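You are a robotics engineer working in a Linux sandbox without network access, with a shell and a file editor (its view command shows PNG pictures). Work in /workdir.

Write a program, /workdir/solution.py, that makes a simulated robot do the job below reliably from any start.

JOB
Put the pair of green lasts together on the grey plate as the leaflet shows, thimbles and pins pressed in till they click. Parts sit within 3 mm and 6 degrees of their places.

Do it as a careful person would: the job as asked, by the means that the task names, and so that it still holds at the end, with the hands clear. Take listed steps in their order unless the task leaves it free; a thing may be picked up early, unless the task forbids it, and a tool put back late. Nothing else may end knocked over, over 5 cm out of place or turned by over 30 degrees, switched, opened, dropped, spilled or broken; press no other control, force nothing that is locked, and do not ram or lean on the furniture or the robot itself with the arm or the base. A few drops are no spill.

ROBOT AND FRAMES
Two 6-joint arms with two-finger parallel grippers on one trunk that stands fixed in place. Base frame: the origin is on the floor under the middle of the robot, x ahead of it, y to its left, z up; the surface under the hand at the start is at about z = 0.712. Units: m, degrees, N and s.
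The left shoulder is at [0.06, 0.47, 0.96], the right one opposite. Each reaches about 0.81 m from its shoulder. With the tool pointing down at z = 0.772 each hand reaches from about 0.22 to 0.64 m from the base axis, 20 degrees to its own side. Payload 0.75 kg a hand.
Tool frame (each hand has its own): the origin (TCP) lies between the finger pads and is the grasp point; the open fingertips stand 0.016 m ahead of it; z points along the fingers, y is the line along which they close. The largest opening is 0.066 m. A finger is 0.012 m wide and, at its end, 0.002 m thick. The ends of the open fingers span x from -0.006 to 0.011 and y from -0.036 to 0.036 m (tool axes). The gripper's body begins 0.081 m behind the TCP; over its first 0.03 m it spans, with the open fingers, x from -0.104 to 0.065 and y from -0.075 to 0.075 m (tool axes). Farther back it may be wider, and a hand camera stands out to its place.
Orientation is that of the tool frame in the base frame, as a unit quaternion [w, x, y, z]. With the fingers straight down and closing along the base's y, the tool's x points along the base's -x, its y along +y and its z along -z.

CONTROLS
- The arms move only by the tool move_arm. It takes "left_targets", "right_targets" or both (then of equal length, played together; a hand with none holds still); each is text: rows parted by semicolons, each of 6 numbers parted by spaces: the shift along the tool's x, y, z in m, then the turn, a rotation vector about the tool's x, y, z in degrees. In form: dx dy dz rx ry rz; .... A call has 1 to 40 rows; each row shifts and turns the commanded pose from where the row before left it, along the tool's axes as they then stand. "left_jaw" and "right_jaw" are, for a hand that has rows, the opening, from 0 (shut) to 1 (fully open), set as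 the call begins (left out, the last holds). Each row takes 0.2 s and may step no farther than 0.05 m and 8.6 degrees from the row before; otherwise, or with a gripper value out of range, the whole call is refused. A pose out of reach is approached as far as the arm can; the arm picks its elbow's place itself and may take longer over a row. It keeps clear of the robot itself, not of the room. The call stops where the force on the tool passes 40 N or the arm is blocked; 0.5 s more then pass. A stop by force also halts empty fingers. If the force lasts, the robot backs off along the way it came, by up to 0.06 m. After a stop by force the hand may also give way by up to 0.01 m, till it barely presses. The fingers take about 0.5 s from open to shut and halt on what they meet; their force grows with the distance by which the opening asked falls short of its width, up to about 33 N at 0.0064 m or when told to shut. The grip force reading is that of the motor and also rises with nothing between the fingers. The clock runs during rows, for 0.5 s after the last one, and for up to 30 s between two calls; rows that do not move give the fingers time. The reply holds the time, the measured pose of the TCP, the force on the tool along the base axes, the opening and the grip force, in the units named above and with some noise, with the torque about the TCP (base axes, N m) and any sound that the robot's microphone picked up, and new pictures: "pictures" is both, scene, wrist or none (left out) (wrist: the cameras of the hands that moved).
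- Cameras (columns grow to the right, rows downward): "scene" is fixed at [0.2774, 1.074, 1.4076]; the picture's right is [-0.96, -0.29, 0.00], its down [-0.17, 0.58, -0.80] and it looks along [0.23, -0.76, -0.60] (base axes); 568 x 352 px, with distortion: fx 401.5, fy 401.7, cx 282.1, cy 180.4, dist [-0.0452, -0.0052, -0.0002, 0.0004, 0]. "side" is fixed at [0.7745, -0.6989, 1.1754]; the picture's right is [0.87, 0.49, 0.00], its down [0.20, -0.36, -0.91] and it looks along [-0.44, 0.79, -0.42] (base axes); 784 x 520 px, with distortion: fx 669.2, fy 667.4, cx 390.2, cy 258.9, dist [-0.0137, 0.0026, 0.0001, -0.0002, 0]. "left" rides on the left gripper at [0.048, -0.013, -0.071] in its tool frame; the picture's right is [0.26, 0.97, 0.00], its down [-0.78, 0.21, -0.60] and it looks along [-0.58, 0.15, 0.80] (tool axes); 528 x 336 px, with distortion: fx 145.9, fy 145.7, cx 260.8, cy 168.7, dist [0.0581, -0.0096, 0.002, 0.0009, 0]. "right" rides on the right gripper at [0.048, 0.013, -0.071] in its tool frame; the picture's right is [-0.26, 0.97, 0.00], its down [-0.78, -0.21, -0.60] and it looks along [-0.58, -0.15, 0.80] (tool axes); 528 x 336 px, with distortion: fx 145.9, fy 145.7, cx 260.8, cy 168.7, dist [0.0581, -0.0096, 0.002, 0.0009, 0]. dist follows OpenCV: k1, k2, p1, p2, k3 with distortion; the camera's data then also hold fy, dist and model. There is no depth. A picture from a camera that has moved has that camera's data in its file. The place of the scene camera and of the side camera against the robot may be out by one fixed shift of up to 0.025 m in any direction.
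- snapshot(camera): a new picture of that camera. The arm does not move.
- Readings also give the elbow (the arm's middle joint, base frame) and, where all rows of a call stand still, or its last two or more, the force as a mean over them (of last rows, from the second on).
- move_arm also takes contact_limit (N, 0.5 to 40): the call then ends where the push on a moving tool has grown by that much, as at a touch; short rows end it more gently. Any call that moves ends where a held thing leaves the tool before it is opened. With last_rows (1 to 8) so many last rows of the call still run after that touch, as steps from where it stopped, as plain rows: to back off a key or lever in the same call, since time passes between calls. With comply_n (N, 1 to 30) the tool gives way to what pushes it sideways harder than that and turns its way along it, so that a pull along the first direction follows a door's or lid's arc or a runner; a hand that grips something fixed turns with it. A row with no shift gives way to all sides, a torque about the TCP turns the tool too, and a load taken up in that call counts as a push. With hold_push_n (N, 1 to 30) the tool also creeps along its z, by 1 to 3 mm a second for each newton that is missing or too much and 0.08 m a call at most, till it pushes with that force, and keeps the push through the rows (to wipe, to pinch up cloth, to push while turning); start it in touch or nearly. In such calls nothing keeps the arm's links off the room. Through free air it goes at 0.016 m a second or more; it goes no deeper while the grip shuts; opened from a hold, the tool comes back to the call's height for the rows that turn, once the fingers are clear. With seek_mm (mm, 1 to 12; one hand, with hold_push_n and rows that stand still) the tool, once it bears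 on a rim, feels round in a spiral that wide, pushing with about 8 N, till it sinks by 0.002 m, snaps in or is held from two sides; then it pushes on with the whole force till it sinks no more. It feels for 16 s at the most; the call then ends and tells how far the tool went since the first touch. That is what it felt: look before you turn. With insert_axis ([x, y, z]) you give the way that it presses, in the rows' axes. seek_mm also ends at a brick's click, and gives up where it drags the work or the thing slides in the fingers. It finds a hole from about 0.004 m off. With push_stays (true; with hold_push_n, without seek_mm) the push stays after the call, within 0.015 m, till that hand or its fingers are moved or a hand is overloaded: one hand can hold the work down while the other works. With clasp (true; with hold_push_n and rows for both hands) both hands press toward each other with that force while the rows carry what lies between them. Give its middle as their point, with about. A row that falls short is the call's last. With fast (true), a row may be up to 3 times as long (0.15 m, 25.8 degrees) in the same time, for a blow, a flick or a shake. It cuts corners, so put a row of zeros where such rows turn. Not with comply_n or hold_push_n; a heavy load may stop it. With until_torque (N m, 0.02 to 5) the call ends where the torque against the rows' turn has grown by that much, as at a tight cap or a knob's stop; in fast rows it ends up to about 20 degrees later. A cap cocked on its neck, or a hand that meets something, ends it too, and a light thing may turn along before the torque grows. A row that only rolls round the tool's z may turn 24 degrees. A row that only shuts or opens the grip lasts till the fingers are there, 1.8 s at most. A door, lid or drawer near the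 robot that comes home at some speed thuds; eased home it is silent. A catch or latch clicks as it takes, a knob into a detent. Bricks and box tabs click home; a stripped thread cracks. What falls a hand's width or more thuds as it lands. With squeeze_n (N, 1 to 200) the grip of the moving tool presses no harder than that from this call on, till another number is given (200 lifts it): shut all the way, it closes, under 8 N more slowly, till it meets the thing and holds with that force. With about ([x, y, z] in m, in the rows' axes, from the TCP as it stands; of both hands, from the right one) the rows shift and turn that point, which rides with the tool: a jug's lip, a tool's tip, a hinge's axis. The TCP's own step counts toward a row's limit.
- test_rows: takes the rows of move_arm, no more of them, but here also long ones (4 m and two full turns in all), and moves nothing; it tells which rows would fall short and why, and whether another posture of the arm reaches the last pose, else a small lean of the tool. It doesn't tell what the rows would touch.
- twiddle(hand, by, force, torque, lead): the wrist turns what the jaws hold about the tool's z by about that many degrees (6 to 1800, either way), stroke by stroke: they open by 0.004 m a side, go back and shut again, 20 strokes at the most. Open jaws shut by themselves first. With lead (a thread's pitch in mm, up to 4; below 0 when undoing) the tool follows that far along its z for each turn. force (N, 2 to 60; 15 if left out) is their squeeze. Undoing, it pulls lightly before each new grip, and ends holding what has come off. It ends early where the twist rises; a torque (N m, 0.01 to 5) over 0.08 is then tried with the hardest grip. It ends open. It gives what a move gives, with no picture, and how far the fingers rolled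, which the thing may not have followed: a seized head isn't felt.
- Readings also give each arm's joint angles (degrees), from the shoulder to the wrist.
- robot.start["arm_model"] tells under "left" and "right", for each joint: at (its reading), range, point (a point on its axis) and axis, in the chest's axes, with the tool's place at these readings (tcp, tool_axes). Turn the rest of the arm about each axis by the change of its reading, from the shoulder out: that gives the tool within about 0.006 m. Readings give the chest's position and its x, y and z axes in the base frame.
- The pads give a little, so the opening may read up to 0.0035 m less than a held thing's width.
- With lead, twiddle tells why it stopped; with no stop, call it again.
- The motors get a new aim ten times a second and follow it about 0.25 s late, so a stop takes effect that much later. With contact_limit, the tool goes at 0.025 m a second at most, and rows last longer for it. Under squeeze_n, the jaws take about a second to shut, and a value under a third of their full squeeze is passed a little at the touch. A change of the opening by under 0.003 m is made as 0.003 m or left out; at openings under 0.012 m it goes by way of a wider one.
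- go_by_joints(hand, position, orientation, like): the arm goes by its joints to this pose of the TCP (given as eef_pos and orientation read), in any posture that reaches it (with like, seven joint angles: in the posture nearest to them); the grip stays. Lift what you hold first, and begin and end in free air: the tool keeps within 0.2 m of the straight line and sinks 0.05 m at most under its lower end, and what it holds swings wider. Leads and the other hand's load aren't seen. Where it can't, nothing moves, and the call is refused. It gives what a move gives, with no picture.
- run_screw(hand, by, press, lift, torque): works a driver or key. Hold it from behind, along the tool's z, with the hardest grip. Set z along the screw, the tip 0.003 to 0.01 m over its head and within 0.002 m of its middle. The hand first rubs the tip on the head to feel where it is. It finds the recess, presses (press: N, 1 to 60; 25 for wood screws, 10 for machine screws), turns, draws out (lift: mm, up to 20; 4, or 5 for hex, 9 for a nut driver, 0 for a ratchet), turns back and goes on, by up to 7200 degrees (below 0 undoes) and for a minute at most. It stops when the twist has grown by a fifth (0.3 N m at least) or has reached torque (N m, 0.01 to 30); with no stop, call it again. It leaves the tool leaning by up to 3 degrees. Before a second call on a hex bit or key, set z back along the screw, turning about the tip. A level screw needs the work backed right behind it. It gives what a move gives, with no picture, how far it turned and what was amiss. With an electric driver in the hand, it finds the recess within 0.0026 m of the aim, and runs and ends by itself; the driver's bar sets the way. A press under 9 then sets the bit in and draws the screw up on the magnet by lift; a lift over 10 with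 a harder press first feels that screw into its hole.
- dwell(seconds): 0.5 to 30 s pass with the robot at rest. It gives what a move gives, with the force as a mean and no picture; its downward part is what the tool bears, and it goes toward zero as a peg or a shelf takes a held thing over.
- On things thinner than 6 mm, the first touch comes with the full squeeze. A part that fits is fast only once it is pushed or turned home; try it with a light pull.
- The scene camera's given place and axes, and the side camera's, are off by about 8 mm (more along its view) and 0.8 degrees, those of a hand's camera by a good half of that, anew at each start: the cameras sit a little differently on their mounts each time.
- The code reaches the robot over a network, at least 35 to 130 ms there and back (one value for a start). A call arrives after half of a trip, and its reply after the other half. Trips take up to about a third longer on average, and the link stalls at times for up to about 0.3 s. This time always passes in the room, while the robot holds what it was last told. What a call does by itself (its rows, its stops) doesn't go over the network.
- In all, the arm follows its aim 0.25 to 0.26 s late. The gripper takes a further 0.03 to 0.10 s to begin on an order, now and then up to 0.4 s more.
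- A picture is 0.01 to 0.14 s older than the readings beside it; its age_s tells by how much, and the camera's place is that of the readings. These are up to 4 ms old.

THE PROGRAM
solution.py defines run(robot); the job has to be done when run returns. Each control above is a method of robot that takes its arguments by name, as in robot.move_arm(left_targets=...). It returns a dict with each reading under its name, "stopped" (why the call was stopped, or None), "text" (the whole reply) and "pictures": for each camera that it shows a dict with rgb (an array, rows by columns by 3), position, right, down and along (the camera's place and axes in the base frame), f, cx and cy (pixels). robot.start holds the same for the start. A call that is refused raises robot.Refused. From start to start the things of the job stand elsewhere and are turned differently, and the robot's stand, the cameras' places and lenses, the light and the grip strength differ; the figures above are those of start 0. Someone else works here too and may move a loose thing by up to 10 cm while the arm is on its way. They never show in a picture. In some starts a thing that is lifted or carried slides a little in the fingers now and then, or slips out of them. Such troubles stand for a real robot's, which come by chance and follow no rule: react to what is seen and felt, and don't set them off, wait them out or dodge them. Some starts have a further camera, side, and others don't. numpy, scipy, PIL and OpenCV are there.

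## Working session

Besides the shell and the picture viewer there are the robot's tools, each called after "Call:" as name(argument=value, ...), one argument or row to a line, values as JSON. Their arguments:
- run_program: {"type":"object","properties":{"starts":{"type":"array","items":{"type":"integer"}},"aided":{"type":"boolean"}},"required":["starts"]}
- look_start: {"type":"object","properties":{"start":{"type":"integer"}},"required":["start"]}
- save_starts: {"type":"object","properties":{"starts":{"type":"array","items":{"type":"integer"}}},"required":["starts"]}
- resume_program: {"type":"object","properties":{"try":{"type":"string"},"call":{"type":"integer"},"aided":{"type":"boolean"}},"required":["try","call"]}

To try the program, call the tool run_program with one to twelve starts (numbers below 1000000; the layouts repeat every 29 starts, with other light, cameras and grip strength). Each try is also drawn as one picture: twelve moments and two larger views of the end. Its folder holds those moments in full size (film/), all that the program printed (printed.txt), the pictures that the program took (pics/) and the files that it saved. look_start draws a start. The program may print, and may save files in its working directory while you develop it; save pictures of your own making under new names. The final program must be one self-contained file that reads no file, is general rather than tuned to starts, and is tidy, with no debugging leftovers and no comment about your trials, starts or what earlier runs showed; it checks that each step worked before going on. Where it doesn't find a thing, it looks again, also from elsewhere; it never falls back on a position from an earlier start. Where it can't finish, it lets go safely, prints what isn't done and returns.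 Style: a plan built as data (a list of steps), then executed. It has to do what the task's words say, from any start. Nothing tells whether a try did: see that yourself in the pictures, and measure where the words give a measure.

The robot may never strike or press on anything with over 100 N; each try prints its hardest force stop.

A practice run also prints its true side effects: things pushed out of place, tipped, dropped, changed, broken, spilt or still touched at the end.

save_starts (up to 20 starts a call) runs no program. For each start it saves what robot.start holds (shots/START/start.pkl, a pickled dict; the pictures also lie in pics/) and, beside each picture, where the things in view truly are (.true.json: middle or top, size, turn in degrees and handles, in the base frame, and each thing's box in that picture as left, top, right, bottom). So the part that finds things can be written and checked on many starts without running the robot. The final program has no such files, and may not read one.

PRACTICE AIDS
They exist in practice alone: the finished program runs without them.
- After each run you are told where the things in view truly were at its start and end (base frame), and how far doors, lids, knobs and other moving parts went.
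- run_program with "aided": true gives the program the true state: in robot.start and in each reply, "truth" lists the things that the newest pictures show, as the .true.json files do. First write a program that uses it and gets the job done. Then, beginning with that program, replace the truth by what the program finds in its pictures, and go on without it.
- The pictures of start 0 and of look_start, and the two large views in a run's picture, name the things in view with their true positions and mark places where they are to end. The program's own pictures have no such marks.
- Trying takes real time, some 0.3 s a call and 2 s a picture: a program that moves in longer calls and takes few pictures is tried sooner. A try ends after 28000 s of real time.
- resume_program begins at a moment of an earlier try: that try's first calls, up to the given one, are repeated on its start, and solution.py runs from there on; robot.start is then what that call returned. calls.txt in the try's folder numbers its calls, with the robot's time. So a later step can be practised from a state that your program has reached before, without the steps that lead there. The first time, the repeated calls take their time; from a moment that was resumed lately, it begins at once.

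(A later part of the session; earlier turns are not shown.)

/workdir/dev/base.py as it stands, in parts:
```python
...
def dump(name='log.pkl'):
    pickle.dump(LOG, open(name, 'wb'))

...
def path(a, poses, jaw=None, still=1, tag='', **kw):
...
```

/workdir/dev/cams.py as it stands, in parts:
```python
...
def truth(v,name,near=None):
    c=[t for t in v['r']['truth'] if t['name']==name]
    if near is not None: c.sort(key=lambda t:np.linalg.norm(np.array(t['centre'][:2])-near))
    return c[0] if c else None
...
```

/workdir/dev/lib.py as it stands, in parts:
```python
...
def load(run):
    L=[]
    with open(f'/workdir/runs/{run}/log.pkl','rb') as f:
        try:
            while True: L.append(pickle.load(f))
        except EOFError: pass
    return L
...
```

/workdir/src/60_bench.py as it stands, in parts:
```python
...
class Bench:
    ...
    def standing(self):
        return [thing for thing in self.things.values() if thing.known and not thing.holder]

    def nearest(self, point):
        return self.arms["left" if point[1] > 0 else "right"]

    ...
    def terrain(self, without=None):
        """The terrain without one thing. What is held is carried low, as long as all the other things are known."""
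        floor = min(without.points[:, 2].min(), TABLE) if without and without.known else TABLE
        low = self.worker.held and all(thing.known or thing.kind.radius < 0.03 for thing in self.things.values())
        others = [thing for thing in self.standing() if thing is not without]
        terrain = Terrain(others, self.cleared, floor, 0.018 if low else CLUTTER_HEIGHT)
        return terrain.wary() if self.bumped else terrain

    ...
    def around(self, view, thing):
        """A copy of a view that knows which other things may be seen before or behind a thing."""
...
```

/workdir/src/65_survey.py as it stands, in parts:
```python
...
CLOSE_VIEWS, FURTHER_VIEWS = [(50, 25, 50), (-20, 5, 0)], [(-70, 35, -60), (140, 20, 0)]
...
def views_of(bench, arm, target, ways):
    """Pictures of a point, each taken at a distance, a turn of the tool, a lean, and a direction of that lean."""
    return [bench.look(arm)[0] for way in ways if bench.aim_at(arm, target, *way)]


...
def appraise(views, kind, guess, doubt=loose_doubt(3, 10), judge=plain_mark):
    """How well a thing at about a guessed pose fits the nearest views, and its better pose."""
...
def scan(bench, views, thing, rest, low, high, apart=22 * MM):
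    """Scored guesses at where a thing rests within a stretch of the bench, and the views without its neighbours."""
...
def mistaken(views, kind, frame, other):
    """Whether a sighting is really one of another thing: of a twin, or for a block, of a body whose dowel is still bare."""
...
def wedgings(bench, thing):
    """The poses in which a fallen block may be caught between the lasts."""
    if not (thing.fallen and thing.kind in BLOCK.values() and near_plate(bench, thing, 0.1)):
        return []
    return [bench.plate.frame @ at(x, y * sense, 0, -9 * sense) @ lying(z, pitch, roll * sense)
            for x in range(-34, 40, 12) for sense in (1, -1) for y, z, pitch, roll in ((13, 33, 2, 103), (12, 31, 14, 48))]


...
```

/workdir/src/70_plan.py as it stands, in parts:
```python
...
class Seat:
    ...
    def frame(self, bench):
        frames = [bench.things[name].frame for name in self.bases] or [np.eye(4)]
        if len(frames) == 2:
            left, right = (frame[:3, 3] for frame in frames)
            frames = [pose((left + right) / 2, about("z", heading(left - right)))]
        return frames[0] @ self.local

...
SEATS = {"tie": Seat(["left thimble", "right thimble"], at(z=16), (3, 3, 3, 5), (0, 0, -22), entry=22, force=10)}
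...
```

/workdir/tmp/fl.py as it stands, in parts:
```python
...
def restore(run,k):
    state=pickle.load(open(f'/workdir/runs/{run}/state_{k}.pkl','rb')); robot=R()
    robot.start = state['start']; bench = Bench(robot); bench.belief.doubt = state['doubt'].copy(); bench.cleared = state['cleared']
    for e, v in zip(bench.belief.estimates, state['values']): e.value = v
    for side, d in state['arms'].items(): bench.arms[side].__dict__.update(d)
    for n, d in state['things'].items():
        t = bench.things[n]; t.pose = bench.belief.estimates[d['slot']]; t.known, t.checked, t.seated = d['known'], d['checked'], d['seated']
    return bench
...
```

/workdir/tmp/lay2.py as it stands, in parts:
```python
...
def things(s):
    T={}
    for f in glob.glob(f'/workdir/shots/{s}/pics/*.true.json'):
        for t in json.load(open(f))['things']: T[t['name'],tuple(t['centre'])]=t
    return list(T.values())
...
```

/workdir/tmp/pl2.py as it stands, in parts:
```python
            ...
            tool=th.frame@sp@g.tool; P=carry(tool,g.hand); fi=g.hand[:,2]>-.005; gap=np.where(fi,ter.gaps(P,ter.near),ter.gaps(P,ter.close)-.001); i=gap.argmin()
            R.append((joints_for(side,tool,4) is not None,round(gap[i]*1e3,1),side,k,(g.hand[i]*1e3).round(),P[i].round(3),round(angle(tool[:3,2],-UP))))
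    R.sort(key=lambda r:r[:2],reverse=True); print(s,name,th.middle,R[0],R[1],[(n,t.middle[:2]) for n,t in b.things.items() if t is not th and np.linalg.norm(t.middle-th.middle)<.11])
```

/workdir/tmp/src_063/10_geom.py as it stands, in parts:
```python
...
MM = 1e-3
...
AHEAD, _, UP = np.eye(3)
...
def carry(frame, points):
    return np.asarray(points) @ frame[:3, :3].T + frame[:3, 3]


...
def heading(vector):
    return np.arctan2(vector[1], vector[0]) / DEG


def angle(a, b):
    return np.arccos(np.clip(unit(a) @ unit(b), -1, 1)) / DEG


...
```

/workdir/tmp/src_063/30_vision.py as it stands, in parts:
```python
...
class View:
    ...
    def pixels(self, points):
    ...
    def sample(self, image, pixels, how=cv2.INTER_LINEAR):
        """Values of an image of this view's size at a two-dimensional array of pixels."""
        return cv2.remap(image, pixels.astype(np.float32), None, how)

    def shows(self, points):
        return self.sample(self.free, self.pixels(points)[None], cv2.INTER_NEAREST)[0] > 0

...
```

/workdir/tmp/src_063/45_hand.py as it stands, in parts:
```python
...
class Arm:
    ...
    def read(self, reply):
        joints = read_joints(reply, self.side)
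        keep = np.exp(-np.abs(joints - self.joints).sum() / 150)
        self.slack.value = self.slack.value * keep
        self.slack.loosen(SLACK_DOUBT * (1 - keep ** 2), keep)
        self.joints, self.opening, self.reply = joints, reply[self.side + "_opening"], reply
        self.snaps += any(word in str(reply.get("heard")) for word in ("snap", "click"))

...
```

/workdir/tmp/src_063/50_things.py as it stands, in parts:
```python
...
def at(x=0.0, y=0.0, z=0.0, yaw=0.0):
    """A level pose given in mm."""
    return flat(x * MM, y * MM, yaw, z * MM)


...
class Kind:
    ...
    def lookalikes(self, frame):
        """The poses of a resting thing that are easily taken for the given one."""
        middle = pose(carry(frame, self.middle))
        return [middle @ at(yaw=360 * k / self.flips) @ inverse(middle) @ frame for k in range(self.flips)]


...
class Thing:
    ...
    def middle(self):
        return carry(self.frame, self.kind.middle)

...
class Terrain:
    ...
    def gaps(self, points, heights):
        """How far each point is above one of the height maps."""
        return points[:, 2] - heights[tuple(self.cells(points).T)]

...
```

Call:
run_program(
  starts=[204,208,212,213,215,221],
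  aided=true,
)

```text
start 204: the program ran to its end; ended at 1019 s after 355 calls; force stops 0; side effects: none; picture: runs/065_start204/film.png
truly, at the start (base frame, m): heel plate middle [0.416, 0.197, 0.718], turned 13.0 degrees; left last body middle [0.306, 0.177, 0.744], turned 3.0 degrees; left instep block middle [0.304, 0.252, 0.727], turned 0.0 degrees; heel plate middle [0.242, -0.218, 0.718], turned -160.0 degrees; right last body middle [0.375, -0.129, 0.744], turned 6.0 degrees; right instep block middle [0.324, -0.213, 0.727], turned 1.0 degrees; pair tie middle [0.373, 0.32, 0.734], turned -7.0 degrees; steel thimble middle [0.267, -0.339, 0.719], turned 91.0 degrees; brass pin middle [0.332, -0.275, 0.745], turned -90.0 degrees; steel thimble middle [0.243, -0.124, 0.719], turned -148.0 degrees; brass pin middle [0.376, -0.275, 0.745], turned -90.0 degrees; pairing plate middle [0.354, 0.02, 0.727], turned -90.0 degrees; pin rack middle [0.354, -0.275, 0.723], turned -90.0 degrees; tie rest middle [0.373, 0.32, 0.723], turned -7.0 degrees; right shoe last middle [0.585, 0.181, 0.749], turned 3.0 degrees; left shoe last middle [0.59, 0.089, 0.749], turned -3.0 degrees
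truly, at the end (base frame, m): heel plate middle [0.416, 0.197, 0.718], turned 13.0 degrees; left last body middle [0.354, 0.063, 0.756], turned 0.0 degrees; left instep block middle [0.304, 0.252, 0.727], turned 0.0 degrees; heel plate middle [0.242, -0.218, 0.718], turned -160.0 degrees; right last body middle [0.357, -0.024, 0.756], turned 2.0 degrees; right instep block middle [0.234, 0.054, 0.725], turned 35.0 degrees; pair tie middle [0.373, 0.32, 0.734], turned -7.0 degrees; steel thimble middle [0.267, -0.339, 0.719], turned 91.0 degrees; brass pin middle [0.332, -0.275, 0.745], turned -90.0 degrees; steel thimble middle [0.243, -0.124, 0.719], turned -148.0 degrees; brass pin middle [0.376, -0.275, 0.745], turned -90.0 degrees; heel strap middle [0.256, 0.404, 0.765], turned to 0.0 degrees (shut 0.0, open 150.0); right shoe last middle [0.307, 0.403, 0.748], turned -2.0 degrees; heel strap middle [0.256, 0.485, 0.765], turned to 0.0 degrees (shut 0.0, open 150.0); right lasted sandal middle [0.307, 0.401, 0.747], turned -2.0 degrees; left shoe last middle [0.307, 0.484, 0.748], turned 0.0 degrees
truly, parts that move: heel strap turns from 0 (shut) to 150 (open) degrees: 0 at the start, 0 to 0 on the way, 0 at the end; heel strap turns from 0 (shut) to 150 (open) degrees: 0 at the start, 0 to 0 on the way, 0 at the end; heel strap turns from 0 (shut) to 150 (open) degrees: 0 at the start, 0 to 0 on the way, 0 at the end
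To fit the right block: there is no way to move the right block
To fit the right block: there is no way to move the right block
RESULT right block askew False 137 calls

start 208: the program ran to its end; ended at 1165 s after 373 calls; force stops 0; side effects: none; picture: runs/065_start208/film.png
truly, at the start (base frame, m): heel plate middle [0.291, 0.067, 0.718], turned 39.0 degrees; left last body middle [0.421, 0.077, 0.744], turned 4.0 degrees; left instep block middle [0.443, 0.159, 0.727], turned 4.0 degrees; heel plate middle [0.461, -0.327, 0.718], turned -94.0 degrees; right last body middle [0.404, -0.231, 0.744], turned 0.0 degrees; right instep block middle [0.288, -0.303, 0.727], turned -91.0 degrees; pair tie middle [0.377, 0.226, 0.734], turned 6.0 degrees; steel thimble middle [0.395, -0.524, 0.719], turned -152.0 degrees; brass pin middle [0.389, -0.41, 0.745], turned -85.0 degrees; steel thimble middle [0.383, -0.313, 0.719], turned 172.0 degrees; brass pin middle [0.433, -0.406, 0.745], turned -85.0 degrees; pin rack middle [0.411, -0.408, 0.723], turned -85.0 degrees; tie rest middle [0.377, 0.226, 0.723], turned 6.0 degrees; heel strap middle [0.306, 0.304, 0.765], turned to 0.0 degrees (shut 0.0, open 150.0); pairing plate middle [0.404, -0.08, 0.727], turned -90.0 degrees; right shoe last middle [0.357, 0.303, 0.748], turned -2.0 degrees
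truly, at the end (base frame, m): heel plate middle [0.291, 0.067, 0.718], turned 39.0 degrees; left last body middle [0.402, -0.04, 0.756], turned -1.0 degrees; left instep block middle [0.443, 0.159, 0.727], turned 4.0 degrees; heel plate middle [0.461, -0.327, 0.718], turned -94.0 degrees; right last body middle [0.405, -0.121, 0.756], turned 1.0 degrees; right instep block middle [0.425, -0.138, 0.774], turned 18.0 degrees; pair tie middle [0.377, 0.226, 0.734], turned 6.0 degrees; steel thimble middle [0.395, -0.524, 0.719], turned -152.0 degrees; brass pin middle [0.389, -0.41, 0.745], turned -85.0 degrees; steel thimble middle [0.383, -0.313, 0.719], turned 172.0 degrees; brass pin middle [0.433, -0.406, 0.745], turned -85.0 degrees; heel strap middle [0.306, 0.385, 0.765], turned to 0.0 degrees (shut 0.0, open 150.0); heel strap middle [0.306, 0.304, 0.765], turned to 0.0 degrees (shut 0.0, open 150.0); heel strap middle [0.299, 0.491, 0.765], turned to 0.0 degrees (shut 0.0, open 150.0); left shoe last middle [0.357, 0.384, 0.748], turned 0.0 degrees; right shoe last middle [0.357, 0.303, 0.748], turned -2.0 degrees
truly, parts that move: heel strap turns from 0 (shut) to 150 (open) degrees: 0 at the start, 0 to 0 on the way, 0 at the end; heel strap turns from 0 (shut) to 150 (open) degrees: 0 at the start, 0 to 0 on the way, 0 at the end; heel strap turns from 0 (shut) to 150 (open) degrees: 0 at the start, 0 to 0 on the way, 0 at the end; heel strap turns from 0 (shut) to 150 (open) degrees: 0 at the start, 0 to 0 on the way, 0 at the end; heel strap turns from 0 (shut) to 150 (open) degrees: 0 at the start, 0 to 0 on the way, 0 at the end
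To fit the right block: the right block is not in sight
To fit the right block: the right block is not in sight
RESULT right block askew False 178 calls

start 212: the program ran to its end; ended at 898 s after 383 calls; force stops 0; side effects: none; picture: runs/065_start212/film.png
truly, at the start (base frame, m): heel plate middle [0.523, 0.237, 0.718], turned 35.0 degrees; left last body middle [0.438, 0.162, 0.744], turned 2.0 degrees; left instep block middle [0.378, 0.25, 0.727], turned 1.0 degrees; heel plate middle [0.54, -0.189, 0.718], turned -20.0 degrees; right last body middle [0.415, -0.127, 0.744], turned 0.0 degrees; right instep block middle [0.555, -0.376, 0.727], turned 97.0 degrees; pair tie middle [0.468, 0.314, 0.734], turned 5.0 degrees; steel thimble middle [0.39, -0.193, 0.719], turned 172.0 degrees; brass pin middle [0.411, -0.29, 0.745], turned -88.0 degrees; steel thimble middle [0.455, -0.412, 0.719], turned -173.0 degrees; brass pin middle [0.455, -0.289, 0.745], turned -88.0 degrees; pin rack middle [0.433, -0.289, 0.723], turned -88.0 degrees; tie rest middle [0.468, 0.314, 0.723], turned 5.0 degrees; pairing plate middle [0.454, 0.02, 0.727], turned -90.0 degrees; heel strap middle [0.356, 0.404, 0.765], turned to 0.0 degrees (shut 0.0, open 150.0); right shoe last middle [0.407, 0.403, 0.748], turned -2.0 degrees
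truly, at the end (base frame, m): heel plate middle [0.523, 0.237, 0.718], turned 35.0 degrees; left last body middle [0.454, 0.062, 0.756], turned 0.0 degrees; left instep block middle [0.378, 0.25, 0.727], turned 1.0 degrees; heel plate middle [0.54, -0.189, 0.718], turned -20.0 degrees; right last body middle [0.454, -0.023, 0.756], turned 0.0 degrees; right instep block middle [0.46, 0.022, 0.745], turned 7.0 degrees; pair tie middle [0.468, 0.314, 0.734], turned 5.0 degrees; steel thimble middle [0.39, -0.193, 0.719], turned 172.0 degrees; brass pin middle [0.411, -0.29, 0.745], turned -88.0 degrees; steel thimble middle [0.455, -0.412, 0.719], turned -173.0 degrees; brass pin middle [0.455, -0.289, 0.745], turned -88.0 degrees; heel strap middle [0.356, 0.404, 0.765], turned to 0.0 degrees (shut 0.0, open 150.0); heel strap middle [0.356, 0.485, 0.765], turned to 0.0 degrees (shut 0.0, open 150.0); right shoe last middle [0.407, 0.403, 0.748], turned -2.0 degrees; right lasted sandal middle [0.407, 0.401, 0.747], turned -2.0 degrees; left shoe last middle [0.407, 0.484, 0.748], turned 0.0 degrees
truly, parts that move: heel strap turns from 0 (shut) to 150 (open) degrees: 0 at the start, 0 to 0 on the way, 0 at the end; heel strap turns from 0 (shut) to 150 (open) degrees: 0 at the start, 0 to 0 on the way, 0 at the end; heel strap turns from 0 (shut) to 150 (open) degrees: 0 at the start, 0 to 0 on the way, 0 at the end; heel strap turns from 0 (shut) to 150 (open) degrees: 0 at the start, 0 to 0 on the way, 0 at the end
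RESULT right block askew True 126 calls
To fit the right block: the right block is not where it was
To fit the right block: the right block is not where it was
RESULT right block channel False 55 calls

start 213: the program ran to its end; ended at 667 s after 263 calls; force stops 0; side effects: none; picture: runs/065_start213/film.png
truly, at the start (base frame, m): heel plate middle [0.446, 0.21, 0.718], turned -65.0 degrees; left last body middle [0.436, 0.125, 0.744], turned 11.0 degrees; left instep block middle [0.345, 0.233, 0.727], turned 11.0 degrees; heel plate middle [0.311, -0.164, 0.718], turned -70.0 degrees; right last body middle [0.433, -0.226, 0.744], turned 19.0 degrees; right instep block middle [0.337, -0.403, 0.727], turned 48.0 degrees; pair tie middle [0.47, 0.269, 0.734], turned 0.0 degrees; steel thimble middle [0.307, -0.25, 0.719], turned 118.0 degrees; brass pin middle [0.382, -0.325, 0.745], turned -90.0 degrees; steel thimble middle [0.408, -0.405, 0.719], turned -141.0 degrees; brass pin middle [0.426, -0.325, 0.745], turned -90.0 degrees; tie rest middle [0.47, 0.269, 0.723], turned 0.0 degrees; heel strap middle [0.306, 0.354, 0.765], turned to 0.0 degrees (shut 0.0, open 150.0); right shoe last middle [0.357, 0.353, 0.748], turned -2.0 degrees; pairing plate middle [0.404, -0.03, 0.727], turned -90.0 degrees; right lasted sandal middle [0.357, 0.351, 0.747], turned -2.0 degrees
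truly, at the end (base frame, m): heel plate middle [0.446, 0.21, 0.718], turned -65.0 degrees; left last body middle [0.404, 0.012, 0.756], turned 0.0 degrees; left instep block middle [0.422, 0.017, 0.776], turned -19.0 degrees; heel plate middle [0.311, -0.164, 0.718], turned -70.0 degrees; right last body middle [0.403, -0.073, 0.756], turned 0.0 degrees; right instep block middle [0.337, -0.403, 0.727], turned 48.0 degrees; pair tie middle [0.47, 0.269, 0.734], turned 0.0 degrees; steel thimble middle [0.307, -0.25, 0.719], turned 118.0 degrees; brass pin middle [0.382, -0.325, 0.745], turned -90.0 degrees; steel thimble middle [0.408, -0.405, 0.719], turned -141.0 degrees; brass pin middle [0.426, -0.325, 0.745], turned -90.0 degrees; heel strap middle [0.306, 0.354, 0.765], turned to 0.0 degrees (shut 0.0, open 150.0); heel strap middle [0.306, 0.435, 0.765], turned to 0.0 degrees (shut 0.0, open 150.0); right shoe last middle [0.357, 0.353, 0.748], turned -2.0 degrees; left shoe last middle [0.357, 0.434, 0.748], turned 0.0 degrees; right lasted sandal middle [0.357, 0.351, 0.747], turned -2.0 degrees
truly, parts that move: heel strap turns from 0 (shut) to 150 (open) degrees: 0 at the start, 0 to 0 on the way, 0 at the end; heel strap turns from 0 (shut) to 150 (open) degrees: 0 at the start, 0 to 0 on the way, 0 at the end; heel strap turns from 0 (shut) to 150 (open) degrees: 0 at the start, 0 to 0 on the way, 0 at the end
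To fit the left block: the left block is not where it was
To fit the left block: the left block does not lie as it seemed to
To fit the left block: the left block is not where it was
RESULT left block askew False 70 calls

start 215: the program ran to its end; ended at 1356 s after 359 calls; force stops 0; side effects: none; picture: runs/065_start215/film.png
truly, at the start (base frame, m): heel plate middle [0.451, 0.31, 0.718], turned 93.0 degrees; left last body middle [0.414, 0.22, 0.744], turned -12.0 degrees; left instep block middle [0.287, 0.326, 0.727], turned -108.0 degrees; heel plate middle [0.504, -0.194, 0.718], turned 10.0 degrees; right last body middle [0.402, -0.074, 0.744], turned -3.0 degrees; right instep block middle [0.421, -0.174, 0.727], turned 14.0 degrees; pair tie middle [0.448, 0.368, 0.734], turned 4.0 degrees; steel thimble middle [0.39, -0.334, 0.719], turned -92.0 degrees; brass pin middle [0.347, -0.242, 0.745], turned -89.0 degrees; steel thimble middle [0.319, -0.332, 0.719], turned 119.0 degrees; brass pin middle [0.391, -0.241, 0.745], turned -89.0 degrees; pin rack middle [0.369, -0.242, 0.723], turned -89.0 degrees; tie rest middle [0.448, 0.368, 0.723], turned 4.0 degrees; pairing plate middle [0.404, 0.07, 0.727], turned -90.0 degrees; heel strap middle [0.306, 0.454, 0.765], turned to 0.0 degrees (shut 0.0, open 150.0); right shoe last middle [0.357, 0.453, 0.748], turned -2.0 degrees
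truly, at the end (base frame, m): heel plate middle [0.451, 0.31, 0.718], turned 93.0 degrees; left last body middle [0.402, 0.115, 0.756], turned 3.0 degrees; left instep block middle [0.428, 0.145, 0.77], turned 40.0 degrees; heel plate middle [0.504, -0.194, 0.718], turned 10.0 degrees; right last body middle [0.403, 0.027, 0.756], turned -1.0 degrees; right instep block middle [0.421, -0.174, 0.727], turned 14.0 degrees; pair tie middle [0.448, 0.368, 0.734], turned 4.0 degrees; steel thimble middle [0.39, -0.334, 0.719], turned -92.0 degrees; brass pin middle [0.347, -0.242, 0.745], turned -89.0 degrees; steel thimble middle [0.319, -0.332, 0.719], turned 119.0 degrees; brass pin middle [0.391, -0.241, 0.745], turned -89.0 degrees; heel strap middle [0.306, 0.454, 0.765], turned to 0.0 degrees (shut 0.0, open 150.0); right shoe last middle [0.357, 0.453, 0.748], turned -2.0 degrees; heel strap middle [0.306, 0.535, 0.765], turned to 0.0 degrees (shut 0.0, open 150.0); right lasted sandal middle [0.357, 0.451, 0.747], turned -2.0 degrees; pin rack middle [0.369, -0.242, 0.723], turned -89.0 degrees
truly, parts that move: heel strap turns from 0 (shut) to 150 (open) degrees: 0 at the start, 0 to 0 on the way, 0 at the end; heel strap turns from 0 (shut) to 150 (open) degrees: 0 at the start, 0 to 0 on the way, 0 at the end; heel strap turns from 0 (shut) to 150 (open) degrees: 0 at the start, 0 to 0 on the way, 0 at the end
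To fit the left block: the left block is not where it was
To fit the left block: the left block is not where it was
RESULT left block askew False 174 calls

start 221: the program ran to its end; ended at 1987 s after 612 calls; force stops 0; side effects: none; picture: runs/065_start221/film.png
truly, at the start (base frame, m): heel plate middle [0.51, 0.161, 0.718], turned 27.0 degrees; left last body middle [0.465, 0.08, 0.744], turned -1.0 degrees; left instep block middle [0.423, 0.161, 0.727], turned 5.0 degrees; heel plate middle [0.546, -0.319, 0.718], turned 34.0 degrees; right last body middle [0.475, -0.225, 0.744], turned 2.0 degrees; right instep block middle [0.424, -0.31, 0.727], turned 22.0 degrees; pair tie middle [0.488, 0.224, 0.734], turned 4.0 degrees; steel thimble middle [0.34, -0.358, 0.719], turned -91.0 degrees; brass pin middle [0.432, -0.375, 0.745], turned -90.0 degrees; steel thimble middle [0.573, -0.449, 0.719], turned 180.0 degrees; brass pin middle [0.476, -0.375, 0.745], turned -90.0 degrees; pairing plate middle [0.454, -0.08, 0.727], turned -90.0 degrees; pin rack middle [0.454, -0.375, 0.723], turned -90.0 degrees; heel strap middle [0.356, 0.304, 0.765], turned to 0.0 degrees (shut 0.0, open 150.0); right shoe last middle [0.407, 0.303, 0.748], turned -2.0 degrees; tie rest middle [0.488, 0.224, 0.723], turned 4.0 degrees
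truly, at the end (base frame, m): heel plate middle [0.51, 0.161, 0.718], turned 27.0 degrees; left last body middle [0.453, -0.04, 0.756], turned -3.0 degrees; left instep block middle [0.376, -0.085, 0.756], turned -110.0 degrees; heel plate middle [0.546, -0.319, 0.718], turned 34.0 degrees; right last body middle [0.454, -0.124, 0.756], turned -1.0 degrees; right instep block middle [0.424, -0.31, 0.727], turned 22.0 degrees; pair tie middle [0.488, 0.224, 0.734], turned 4.0 degrees; steel thimble middle [0.34, -0.358, 0.719], turned -91.0 degrees; brass pin middle [0.432, -0.375, 0.745], turned -90.0 degrees; steel thimble middle [0.573, -0.449, 0.719], turned 180.0 degrees; brass pin middle [0.476, -0.375, 0.745], turned -90.0 degrees; heel strap middle [0.356, 0.385, 0.765], turned to 0.0 degrees (shut 0.0, open 150.0); heel strap middle [0.356, 0.304, 0.765], turned to 0.0 degrees (shut 0.0, open 150.0); heel strap middle [0.349, 0.49, 0.765], turned to 0.0 degrees (shut 0.0, open 150.0); left shoe last middle [0.407, 0.384, 0.748], turned 0.0 degrees; right shoe last middle [0.407, 0.303, 0.748], turned -2.0 degrees
truly, parts that move: heel strap turns from 0 (shut) to 150 (open) degrees: 0 at the start, 0 to 0 on the way, 0 at the end; heel strap turns from 0 (shut) to 150 (open) degrees: 0 at the start, 0 to 0 on the way, 0 at the end; heel strap turns from 0 (shut) to 150 (open) degrees: 0 at the start, 0 to 0 on the way, 0 at the end; heel strap turns from 0 (shut) to 150 (open) degrees: 0 at the start, 0 to 0 on the way, 0 at the end
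RESULT left block askew True 90 calls
To fit the left block: the left block is not in sight
To fit the left block: the left block is not in sight
RESULT left block channel False 225 calls
```

```bash
cd /workdir; for s in 204 208 212 213 215 221; do echo "== $s"; sed -n '/DROPPED/,$p' runs/065_start$s/notes.txt | grep -E "DROPPED|located|RESULT|chose|choice|drag|cost|mark" | sed -E 's/ op [0-9.]+ F \[[^]]*\]//' | tr -s ' ' | cut -c1-125 | awk '!/mark/ || c++<4' | head -16; done
```

```text
== 204
 243 DROPPED r T [381 -2 773] y-8 t22 est [369.2 -18.5 792.2] y-26 t2
 inspect right block mark 0.74 at [351. 13. 744.]
 252 located r T [368 19 752] y-1 t67 est [358.9 24.4 753.1] y2 t55
 inspect left thimble mark 0.75 at [ 238. -124. 719.]
 257 located r T [ 243 -124 719] y-148 t86 est [ 237.6 -123.7 718.7] y113 t85
 257 == right block cost 0.6 relay l T [368 19 752] y-1 t67 est [358.9 24.4 753.1] y2 t55
 275 dragged l T [291 24 756] y81 t116 est [360.4 21.2 752.3] y-1 t59
 inspect right block mark 0.61 at [305. 10. 748.]
 inspect right block mark 0.57 at [300. 11. 749.]
 313 located l T [291 24 756] y81 t116 est [287.1 23.2 749.9] y71 t111
 320 located r T [ 243 -124 719] y-148 t86 est [ 237.4 -123.7 718.7] y113 t85
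 320 == right block cost 1.5 relay l T [291 24 756] y81 t116 est [287.1 23.2 749.9] y71 t111
 338 dragged l T [234 54 725] y35 t119 est [284.6 23.9 755. ] y80 t117
 345 located l T [234 54 725] y35 t119 est [225.9 54. 725.9] y35 t118
 352 located l T [234 54 725] y35 t119 est [226.9 54.8 725.3] y35 t118
RESULT right block askew False 137 calls
== 208
 221 DROPPED r T [ 425 -138 774] y18 t14 est [ 426.2 -124. 794.7] y20 t2
 inspect right block mark 0.76 at [ 434. -119. 744.]
 inspect right block mark 0.71 at [ 426. -149. 747.]
 inspect right block mark 0.71 at [ 425. -149. 747.]
 inspect right block mark 0.73 at [436. 161. 712.]
RESULT right block askew False 178 calls
== 212
 228 DROPPED r T [471 -31 776] y19 t14 est [473.6 -22.5 779.4] y19 t0
 inspect right block mark 0.72 at [463. -30. 759.]
 237 located r T [471 -31 776] y19 t14 est [471.3 -32.4 774.2] y23 t13
 inspect left thimble mark 0.80 at [ 394. -196. 719.]
 243 located r T [ 390 -193 719] y172 t86 est [ 394. -196.3 718.7] y-89 t85
 inspect right heel plate mark 0.78 at [ 545. -191. 712.]
 249 located r T [ 540 -189 718] y-20 t0 est [ 544.7 -190.5 718.5] y-19 t0
 249 == right block cost 6.8 relay r T [471 -31 776] y19 t14 est [473.1 -32.6 775.5] y21 t13
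 inspect right block mark 0.75 at [ 464. -162. 712.]
 286 located r T [ 468 -156 727] y29 t0 est [ 470.9 -159.6 727.5] y29 t0
 286 == right block cost 1.0 seat r T [ 468 -156 727] y29 t0 est [ 470.9 -159.6 727.5] y29 t0
RESULT right block askew True 126 calls
 332 located r T [462 -24 771] y0 t0 est [464.3 -26.2 772.9] y1 t0
 353 DROPPED r T [460 22 745] y7 t99 est [476.3 -1.9 795.5] y5 t1
 363 located r T [460 22 745] y7 t99 est [462.1 20.1 745.2] y7 t100
 363 == right block cost 2.6 relay l T [460 22 745] y7 t99 est [462.1 20.1 745.2] y7 t100
== 213
 221 DROPPED l T [422 17 777] y-19 t14 est [418.1 6. 780.3] y-18 t0
 inspect left block mark 0.68 at [397. 10. 758.]
 229 located l T [422 17 776] y-19 t14 est [402.2 8.8 774.3] y-1 t13
 229 == left block cost 1.6 seat r T [422 17 776] y-19 t14 est [402.2 8.8 774.3] y-1 t13
 inspect left block mark 0.69 at [395. 10. 758.]
 241 located l T [422 17 776] y-19 t14 est [400.1 8.2 774.6] y-1 t15
 241 == left block cost 2.2 seat r T [422 17 776] y-19 t14 est [400.1 8.2 774.6] y-1 t15
 inspect left block mark 0.73 at [398. 10. 759.]
 258 located l T [422 17 776] y-19 t14 est [400.5 8.5 775.7] y-2 t19
 258 == left block cost 1.8 seat l T [422 17 776] y-19 t14 est [400.5 8.5 775.7] y-2 t19
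RESULT left block askew False 70 calls
== 215
 214 DROPPED l T [425 134 773] y35 t14 est [418.4 113.9 782.3] y27 t0
 inspect left block mark 0.71 at [414. 134. 757.]
 inspect left block mark 0.67 at [392. 75. 749.]
 232 located l T [428 145 770] y40 t12 est [386.9 77.5 732.7] y-44 t138
 232 == left block cost 0.4 relay l T [428 145 770] y40 t12 est [386.9 77.5 732.7] y-44 t138
 inspect left block mark 0.71 at [414. 29. 746.]
 inspect left block mark 0.69 at [368. 105. 743.]
 354 located l T [428 145 770] y40 t12 est [407.9 64. 742.9] y171 t103
 354 == left block cost 0.5 relay l T [428 145 770] y40 t12 est [407.9 64. 742.9] y171 t103
RESULT left block askew False 174 calls
== 221
 326 DROPPED l T [477 -52 771] y-26 t0 est [464. -48.3 787.8] y-23 t1
 inspect left block mark 0.77 at [464. -53. 758.]
 334 located r T [477 -52 771] y-26 t0 est [471.3 -54.7 773. ] y-27 t1
 334 == left block cost 1.9 seat r T [477 -52 771] y-26 t0 est [471.3 -54.7 773. ] y-27 t1
RESULT left block askew True 90 calls
 inspect left block mark 0.78 at [449. -44. 757.]
 391 located r T [462 -40 771] y-3 t0 est [455.6 -42.3 772.8] y-2 t2
 413 DROPPED r T [476 -83 751] y-8 t72 est [473.7 -74.4 796.9] y-2 t0
 inspect left block mark 0.69 at [464. -71. 746.]
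 421 located r T [476 -83 751] y-8 t72 est [469.7 -85.7 750.9] y-8 t73
 421 == left block cost 0.9 relay r T [476 -83 751] y-8 t72 est [469.7 -85.7 750.9] y-8 t73
 433 dragged r T [376 -85 756] y-110 t120 est [470.5 -85.5 751.3] y-6 t73
 inspect left block mark 0.50 at [390. -81. 753.]
RESULT left block channel False 225 calls
```

```bash
cd /workdir && grep -n "^SURE\|SURE\b.*=\|^CLOSE_VIEWS\|^FURTHER_VIEWS\|FAIR.*=" src/*.py | head; cat > tmp/rv.py <<'EOF'
__name__='x'
exec(open('/workdir/tmp/fl.py').read())
def note(*a): pass
def say(*a): pass
class Done(Exception): pass
def capture(run,k):
    state=pickle.load(open(f'/workdir/runs/{run}/state_{k}.pkl','rb')); b=restore(run,k); b.worker=b.arms[state['worker']]
    for n,d in state['things'].items(): b.things[n].fallen=d['fallen']
    cache=f'/workdir/tmp/rv_{run}_{k}.pkl'
    if not os.path.exists(cache):
        L=[]; f=open(f'/workdir/runs/{run}/log.pkl','rb'); pickle.load(f)
        while True:
            try: e=pickle.load(f)
            except EOFError: break
            if e[2]['n']>state['n']+14: break
            if e[2]['n']>state['n']: L.append(e)
        pickle.dump(L,open(cache,'wb'))
    L=pickle.load(open(cache,'rb')); robot=b.arms['left'].robot; robot.Refused=Done; truth=[]
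    def call(**kw):
        r=L.pop(0)[2]; truth.extend(r.get('truth') or []); return r
    robot.move_arm=robot.go_by_joints=robot.snapshot=call
    t=next(t for t in b.things.values() if t.fallen and 'block' in t.name); m=t.middle
    views=views_of(b,b.nearest(m),m,[(0.11+t.kind.radius,*way) for way in CLOSE_VIEWS])
    T=[u for u in truth if u['name']==t.side+' instep block'][-1]
    return b,t,views,T
CASES=[('065_start'+s,k) for s,k in (('208','d0'),('213','d0'),('215','d0'),('212','d0'),('221','d0'),('204','d0'),('212','d1'),('221','d1'))]
def show(t,f): return f"{np.round(carry(f,t.kind.middle)/MM).astype(int)} y{heading(f[:,0]):.0f} t{angle(f[:3,2],UP):.0f}"
EOF
cat > tmp/t.py <<'EOF'
exec(open('/workdir/tmp/rv.py').read())
ims=[]
for run,k in CASES[:5]:
    b,t,views,T=capture(run,k); S=[b.around(v,t) for v in views]; seat=SEATS[t.name].frame(b)
    print(run,len(views),np.round(np.array(T['centre'])/MM),T['yaw'],T['tilt'],'seat',show(t,seat),'guess',show(t,t.frame)); t0=time.time()
    R=[]
    for x,y,yaw in itertools.product((6,16),(-14,0,14),range(-40,41,20)):
        m,f=appraise(S,t.kind,seat@at(x,y,3,yaw),t.leeway); R.append((m,(x,y,yaw),f))
    R.sort(key=lambda r:-r[0])
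    for m,g,f in R[:5]: print('   ',f'{m:.2f}',g,show(t,f))
    print('  ',time.time()-t0)
    for v in views:
        im=np.ascontiguousarray(np.clip(v.rgb,0,255).astype(np.uint8)[...,::-1]); c=v.pixels(np.array([T['centre']]))[0]
        M=np.array([[2,0,125-2*c[0]],[0,2,125-2*c[1]]],float); ims.append(cv2.warpAffine(im,M,(250,250),flags=cv2.INTER_CUBIC))
cv2.imwrite('tmp/g.png',np.vstack([np.hstack(ims[0::2]),np.hstack(ims[1::2])]))
EOF
sed -i 's/    R=\[\]/    RR=[]/; s/R\.append/RR.append/; s/R\.sort/RR.sort/; s/in R\[:5\]/in RR[:5]/' tmp/t.py; python3 tmp/t.py
```

```text
src/30_vision.py:137:FAIR = 0.42
src/65_survey.py:8:CLOSE_VIEWS, FURTHER_VIEWS = [(50, 25, 50), (-20, 5, 0)], [(-70, 35, -60), (140, 20, 0)]
src/65_survey.py:10:SURE, LIKELY, DOUBTFUL, UNLIKELY = 0.66, 0.61, 0.55, 0.48
065_start208 2 [ 425. -138.  774.] 18.0 14 seat [ 413 -123  772] y1 t0 guess [ 413 -123  772] y-1 t0
    0.76 (6, -14, 20) [ 425 -139  774] y18 t14
    0.76 (16, -14, 20) [ 425 -139  774] y18 t14
    0.76 (16, -14, 0) [ 425 -139  774] y18 t14
    0.75 (6, -14, 0) [ 425 -139  774] y18 t14
    0.75 (16, -14, 40) [ 425 -139  774] y18 t14
   11.238525867462158
065_start213 2 [422.  17. 776.] -19.0 14 seat [410  12 772] y0 t0 guess [409  12 772] y0 t0
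    0.77 (6, 0, -20) [419  18 774] y-19 t13
    0.76 (6, 14, -40) [419  18 774] y-19 t13
    0.76 (16, 14, -40) [418  17 777] y-20 t14
    0.76 (6, 14, -20) [420  19 774] y-16 t12
    0.75 (6, 14, 0) [420  18 774] y-19 t13
   11.008731842041016
065_start215 2 [428. 145. 770.] 40.0 12 seat [409 111 772] y-0 t0 guess [409 111 772] y-0 t0
    0.73 (16, 14, 40) [424 142 772] y40 t12
    0.72 (6, 14, 20) [424 143 772] y40 t12
    0.72 (16, 14, 20) [424 142 772] y40 t12
    0.68 (16, 14, 0) [424 143 772] y40 t12
    0.63 (6, 14, 40) [413 136 775] y44 t9
   15.050499677658081
065_start212 2 [471. -31. 776.] 19.0 14 seat [465 -26 772] y-0 t0 guess [465 -26 772] y-0 t0
    0.76 (6, 0, 20) [473 -34 777] y19 t14
    0.76 (6, -14, 20) [472 -32 778] y23 t16
    0.76 (6, -14, 40) [472 -32 779] y24 t15
    0.75 (16, 0, 20) [473 -34 777] y19 t14
    0.75 (6, 0, 40) [473 -34 778] y19 t14
   13.349041938781738
065_start221 2 [477. -52. 771.] -26.0 0 seat [455 -41 772] y-0 t0 guess [455 -41 772] y-0 t0
    0.80 (16, -14, -20) [471 -54 774] y-26 t1
    0.79 (16, -14, -40) [471 -54 774] y-26 t1
    0.79 (6, -14, -20) [471 -54 774] y-26 t1
    0.79 (16, 0, -20) [471 -54 774] y-26 t1
    0.79 (16, 0, -40) [471 -54 773] y-26 t1
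   11.513290643692017
```

View /workdir/tmp/g.png

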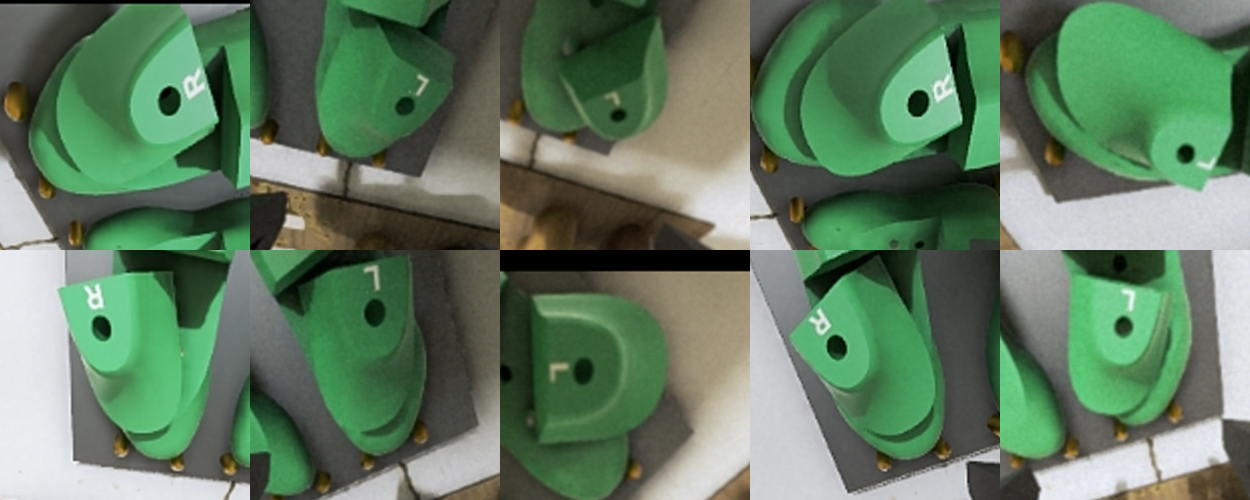

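```bash
cd /workdir && sed -n 59,75p src/65_survey.py; sed -n 171,182p src/60_bench.py; grep -n -A12 "def without" src/30_vision.py; grep -n "likeliest(" src/*.py | cut -c1-60
```

```text
def tinge(view, kind, frame):
    """How far the picture is too colourful where a thing would be, if that is a grey one."""
    colours = view.sample(view.rgb, view.pixels(carry(frame, kind.core))[None])[0]
    return kind.grey * max(np.median(np.ptp(colours, axis=1) / (colours.max(1) + 25)) - 0.13, 0)


def plain_mark(view, kind, fit):
    return fit.quality - tinge(view, kind, fit.frame)


def strict_mark(view, kind, fit):
    """For close views of things of no telling colour: each corner has to show, on edges that run its way."""
    corners = (carry(inverse(fit.frame), fit.line.points) > kind.middle) @ [1, 2, 4]
    shown = (np.bincount(corners, fit.trust, 8) + 0.4) / (np.bincount(corners, minlength=8) + 2)
    crossing = (unit(view.sample(view.slope(0, 1), fit.line.pixels[None])[0]) * fit.line.across).sum(1)
    return 0.8 * shown.mean() + 0.76 * (crossing ** 2).mean() - 0.4 * tinge(view, kind, fit.frame) - 0.35

    def around(self, view, thing):
        """A copy of a view that knows which other things may be seen before or behind a thing."""
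        view = copy.copy(view)
        for other in self.things.values():
            if other.known and other is not thing:
                rays = np.array([thing.middle, other.middle]) - view.camera[:3, 3]
                reach = np.arcsin(np.minimum([thing.kind.radius, other.kind.radius] / np.linalg.norm(rays, axis=1), 1))
                if angle(*rays) < reach.sum() / DEG:
                    triangles = [other.points[other.kind.mesh.triangles]]
                    view.screens, view.greenery = view.screens + triangles, view.greenery + triangles * (other.kind in GREEN)
        return view

39:    def without(self, shapes):
40-        """A copy in which the given sets of points are masked out."""
41-        view = copy.copy(self)
42-        view.free, view.slopes = self.free.copy(), {}
43-        for points in shapes:
44-            if carry(inverse(self.camera), points)[:, 2].min() > 0.01:
45-                cv2.fillConvexPoly(view.free, cv2.convexHull(self.pixels(points).round().astype(np.int32)), 0)
46-        return view
47-
48-    def slope(self, cue, blur):
49-        if (cue, blur) not in self.slopes:
50-            self.slopes[cue, blur] = squashed_slope(self.rgb, cue, blur, 0.12) * self.free[..., None]
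51-        return self.slopes[cue, blur]
src/65_survey.py:91:def likeliest(views, kind, guesses, doub
src/65_survey.py:121:        found.append(likeliest(masked, 
src/65_survey.py:226:        mark, frame = likeliest(screene
src/65_survey.py:231:            mark, frame = likeliest(scr
src/80_work.py:65:        mark, frame = likeliest([bench.aro
```

```bash
cd /workdir && cat > tmp/t.py <<'EOF'
exec(open('/workdir/tmp/rv.py').read())
def greenness(v,kind,f):
    P=carry(f,kind.middle+0.8*(kind.mesh.points-kind.middle)); c=v.sample(v.rgb,v.pixels(P)[None])[0]; ok=v.shows(P)
    return ((c[:,1]>1.12*np.maximum(c[:,0],c[:,2]))|~ok).mean()
for run,k in CASES[int(sys.argv[1])::2]:
    b,t,views,T=capture(run,k); S=[b.around(v,t) for v in views]; seat=SEATS[t.name].frame(b); ter=b.terrain(without=t)
    print(run,k,np.round(np.array(T['centre'])/MM),T['yaw'],T['tilt']); t0=time.time()
    G=[('g',t.frame)]+[('p',seat@at(11,y,3,yaw)) for y,yaw in itertools.product((-15,0,15),range(-40,41,20))]+[('w',g) for g in wedgings(b,t)]
    corners=t.middle[:2]+np.array([[-1],[1]])*(0.03+t.kind.radius)
    for rest in t.rests: G+=[('s',g) for _,g in scan(b,views,t,rest,*corners,7*MM)[1][:6]]
    RR=sorted([(*appraise(S,t.kind,l,t.leeway),n+"'"*i) for n,g in G for i,l in enumerate(t.kind.lookalikes(g))],key=lambda r:-r[0]); seen=[]
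    for m,f,n in RR:
        P=carry(f,t.kind.core)
        if m<0.6 or len(seen)>4 or any(np.linalg.norm(P-Q,axis=1).mean()<0.008 for Q in seen): continue
        seen.append(P)
        print('  ',f'{m:.2f}',n,show(t,f),f"off {np.linalg.norm(carry(f,t.kind.middle)-T['centre'])/MM:.0f} green {min(greenness(v,t.kind,f) for v in views):.2f} bur {np.mean(ter.gaps(P,ter.near)<-3*MM):.2f}", 'MIS'*any(mistaken(views,t.kind,f,o) for o in b.standing() if o.seated and o is not t),flush=True)
EOF
(timeout 500 python3 tmp/t.py 0 > tmp/wa0.txt 2>&1 &) ; timeout 500 python3 tmp/t.py 1 > tmp/wa1.txt 2>&1; while pgrep -f "tmp/t.py" >/dev/null; do sleep 2; done; cat tmp/wa0.txt tmp/wa1.txt | tr -s ' '
```

```text
065_start208 d0 [ 425. -138. 774.] 18.0 14
 0.76 p [ 425 -139 774] y18 t14 off 1 green 1.00 bur 0.00 
 0.76 w' [ 435 -103 737] y149 t108 off 52 green 1.00 bur 1.00 
 0.68 w' [414 -63 744] y-153 t102 off 81 green 0.98 bur 0.81 MIS
 0.67 w' [ 420 -102 737] y152 t109 off 52 green 1.00 bur 0.98 
 0.65 w' [403 -60 745] y-144 t101 off 86 green 1.00 bur 0.88 MIS
065_start215 d0 [428. 145. 770.] 40.0 12
 0.73 p [424 143 772] y40 t12 off 5 green 1.00 bur 0.00 
 0.71 s' [422 135 742] y38 t170 off 31 green 1.00 bur 0.71 MIS
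 0.63 w' [407 48 744] y149 t102 off 103 green 1.00 bur 0.86 MIS
 0.62 s [442 159 737] y54 t99 off 38 green 0.90 bur 0.01 
 0.61 w' [399 46 744] y143 t102 off 106 green 1.00 bur 0.90 MIS
065_start221 d0 [477. -52. 771.] -26.0 0
 0.80 p [471 -54 774] y-26 t1 off 7 green 1.00 bur 0.00 
 0.67 g' [442 -39 770] y152 t7 off 37 green 0.97 bur 0.02 
 0.65 s' [468 -56 740] y157 t112 off 33 green 0.98 bur 0.94 
 0.63 s [400 3 740] y165 t0 off 99 green 0.46 bur 0.01 
 0.62 p' [458 -49 777] y158 t1 off 21 green 1.00 bur 0.00 
065_start212 d1 [460. 22. 745.] 7.0 99
 0.79 w [462 20 745] y7 t100 off 3 green 1.00 bur 0.00 
 0.67 p [476 -25 775] y-3 t8 off 59 green 0.99 bur 0.00 MIS
 0.64 w' [481 42 744] y-170 t102 off 29 green 1.00 bur 0.89 MIS
 0.64 p [486 -27 775] y2 t6 off 63 green 1.00 bur 0.00 MIS
 0.61 s [459 8 742] y147 t112 off 14 green 0.99 bur 0.12 
065_start213 d0 [422. 17. 776.] -19.0 14
 0.76 p [419 18 775] y-19 t13 off 3 green 1.00 bur 0.00 
 0.73 w' [413 -7 737] y-151 t109 off 47 green 1.00 bur 1.00 
 0.69 s' [412 21 752] y-128 t98 off 26 green 0.97 bur 0.69 
 0.68 g [402 9 774] y-1 t13 off 21 green 1.00 bur 0.00 
 0.64 w' [407 -53 745] y147 t102 off 78 green 1.00 bur 0.86 MIS
065_start212 d0 [471. -31. 776.] 19.0 14
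 0.76 p [473 -34 777] y19 t14 off 4 green 1.00 bur 0.00 
 0.72 w' [464 -3 739] y160 t106 off 47 green 0.90 bur 0.97 
 0.69 w [430 2 740] y7 t104 off 63 green 0.97 bur 0.45 
 0.68 s' [462 -38 755] y135 t83 off 24 green 0.98 bur 0.60 
 0.68 s [446 32 733] y19 t138 off 81 green 0.70 bur 0.25 MIS
065_start204 d0 [368. 19. 752.] -1.0 67
 0.74 w [359 24 753] y2 t55 off 11 green 0.98 bur 0.00 
 0.66 w' [369 44 744] y-170 t105 off 26 green 1.00 bur 0.85 MIS
 0.62 w [362 20 747] y1 t89 off 8 green 1.00 bur 0.00 
065_start221 d1 [476. -83. 751.] -8.0 72
 0.69 w [470 -86 751] y-8 t73 off 7 green 1.00 bur 0.00 
 0.67 w [469 -86 744] y-7 t104 off 10 green 1.00 bur 0.05 
 0.65 p [457 -50 771] y-5 t15 off 43 green 0.99 bur 0.00 MIS
 0.64 s [461 -92 736] y-100 t123 off 23 green 1.00 bur 0.11 
 0.61 s [454 -86 755] y5 t88 off 23 green 1.00 bur 0.00 
```

```bash
cd /workdir && cat > tmp/t.py <<'EOF'
import pickle,cv2,numpy as np
ims=[]
for run,ns in (('221',range(421,442)),('204',range(257,283)),('212',range(364,371))):
    f=open(f'/workdir/runs/065_start{run}/log.pkl','rb'); pickle.load(f); row=[]
    while True:
        try: e=pickle.load(f)
        except EOFError: break
        r=e[2]
        if r['n']>ns[-1]: break
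        if r['n'] in ns:
            T=[u for u in r.get('truth') or [] if 'block' in u['name'] and u['centre'][2]>0.735]
            for c,p in r['pictures'].items():
                if not T: continue
                d=np.array(T[0]['centre'])-p['position']; u=p['cx']+p['f']*(d@p['right'])/(d@p['along']); v=p['cy']+p['f']*(d@p['down'])/(d@p['along'])
                im=cv2.warpAffine(np.ascontiguousarray(p['rgb'][...,::-1]),np.array([[1.6,0,120-1.6*u],[0,1.6,120-1.6*v]]),(240,240),flags=cv2.INTER_CUBIC); cv2.putText(im,f"{run} {r['n']}",(3,14),0,0.5,(0,0,255),1); row.append(im)
    row=row[-5:]; ims.append(np.hstack(row+[row[0]*0]*(5-len(row))))
cv2.imwrite('tmp/g.png',np.vstack(ims))
EOF
python3 tmp/t.py; sed -n '/^ 363 ==/,/^ 37[3-9]/p' runs/065_start212/notes.txt | tr -s ' ' | cut -c1-170 | head -8;  sed -n '/^ 421 ==/,/^ 433 dr/p' runs/065_start221/notes.txt | tr -s ' ' | cut -c1-150 | tail -6
```

```text
 363 == right block cost 2.6 relay l op 65.9 F [0 1 2] T [460 22 745] y7 t99 est [462.1 20.1 745.2] y7 t100
!!!! the right block is not where it was
 inspect right block mark 0.78 at [457. 4. 747.]
 377 located l op 65.5 F [ 0 -2 3] T [460 22 745] y7 t99 est [462.2 20. 746.2] y7 t100
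 421 == left block cost 0.9 relay r op 65.6 F [-10 -10 0] T [476 -83 751] y-8 t72 est [469.7 -85.7 750.9] y-8 t73
 431 at grasp r op 0.0 F [-5 -4 2] d 0.6 -0.5 -0.1 | 0.1 -0.3 0.0 T [476 -83 751] y-8 t72 est [470.5 -85.5 751.3] y-6 t73
 433 dragged r op 0.0 F [ 1 3 -4] T [376 -85 756] y-110 t120 est [470.5 -85.5 751.3] y-6 t73
```

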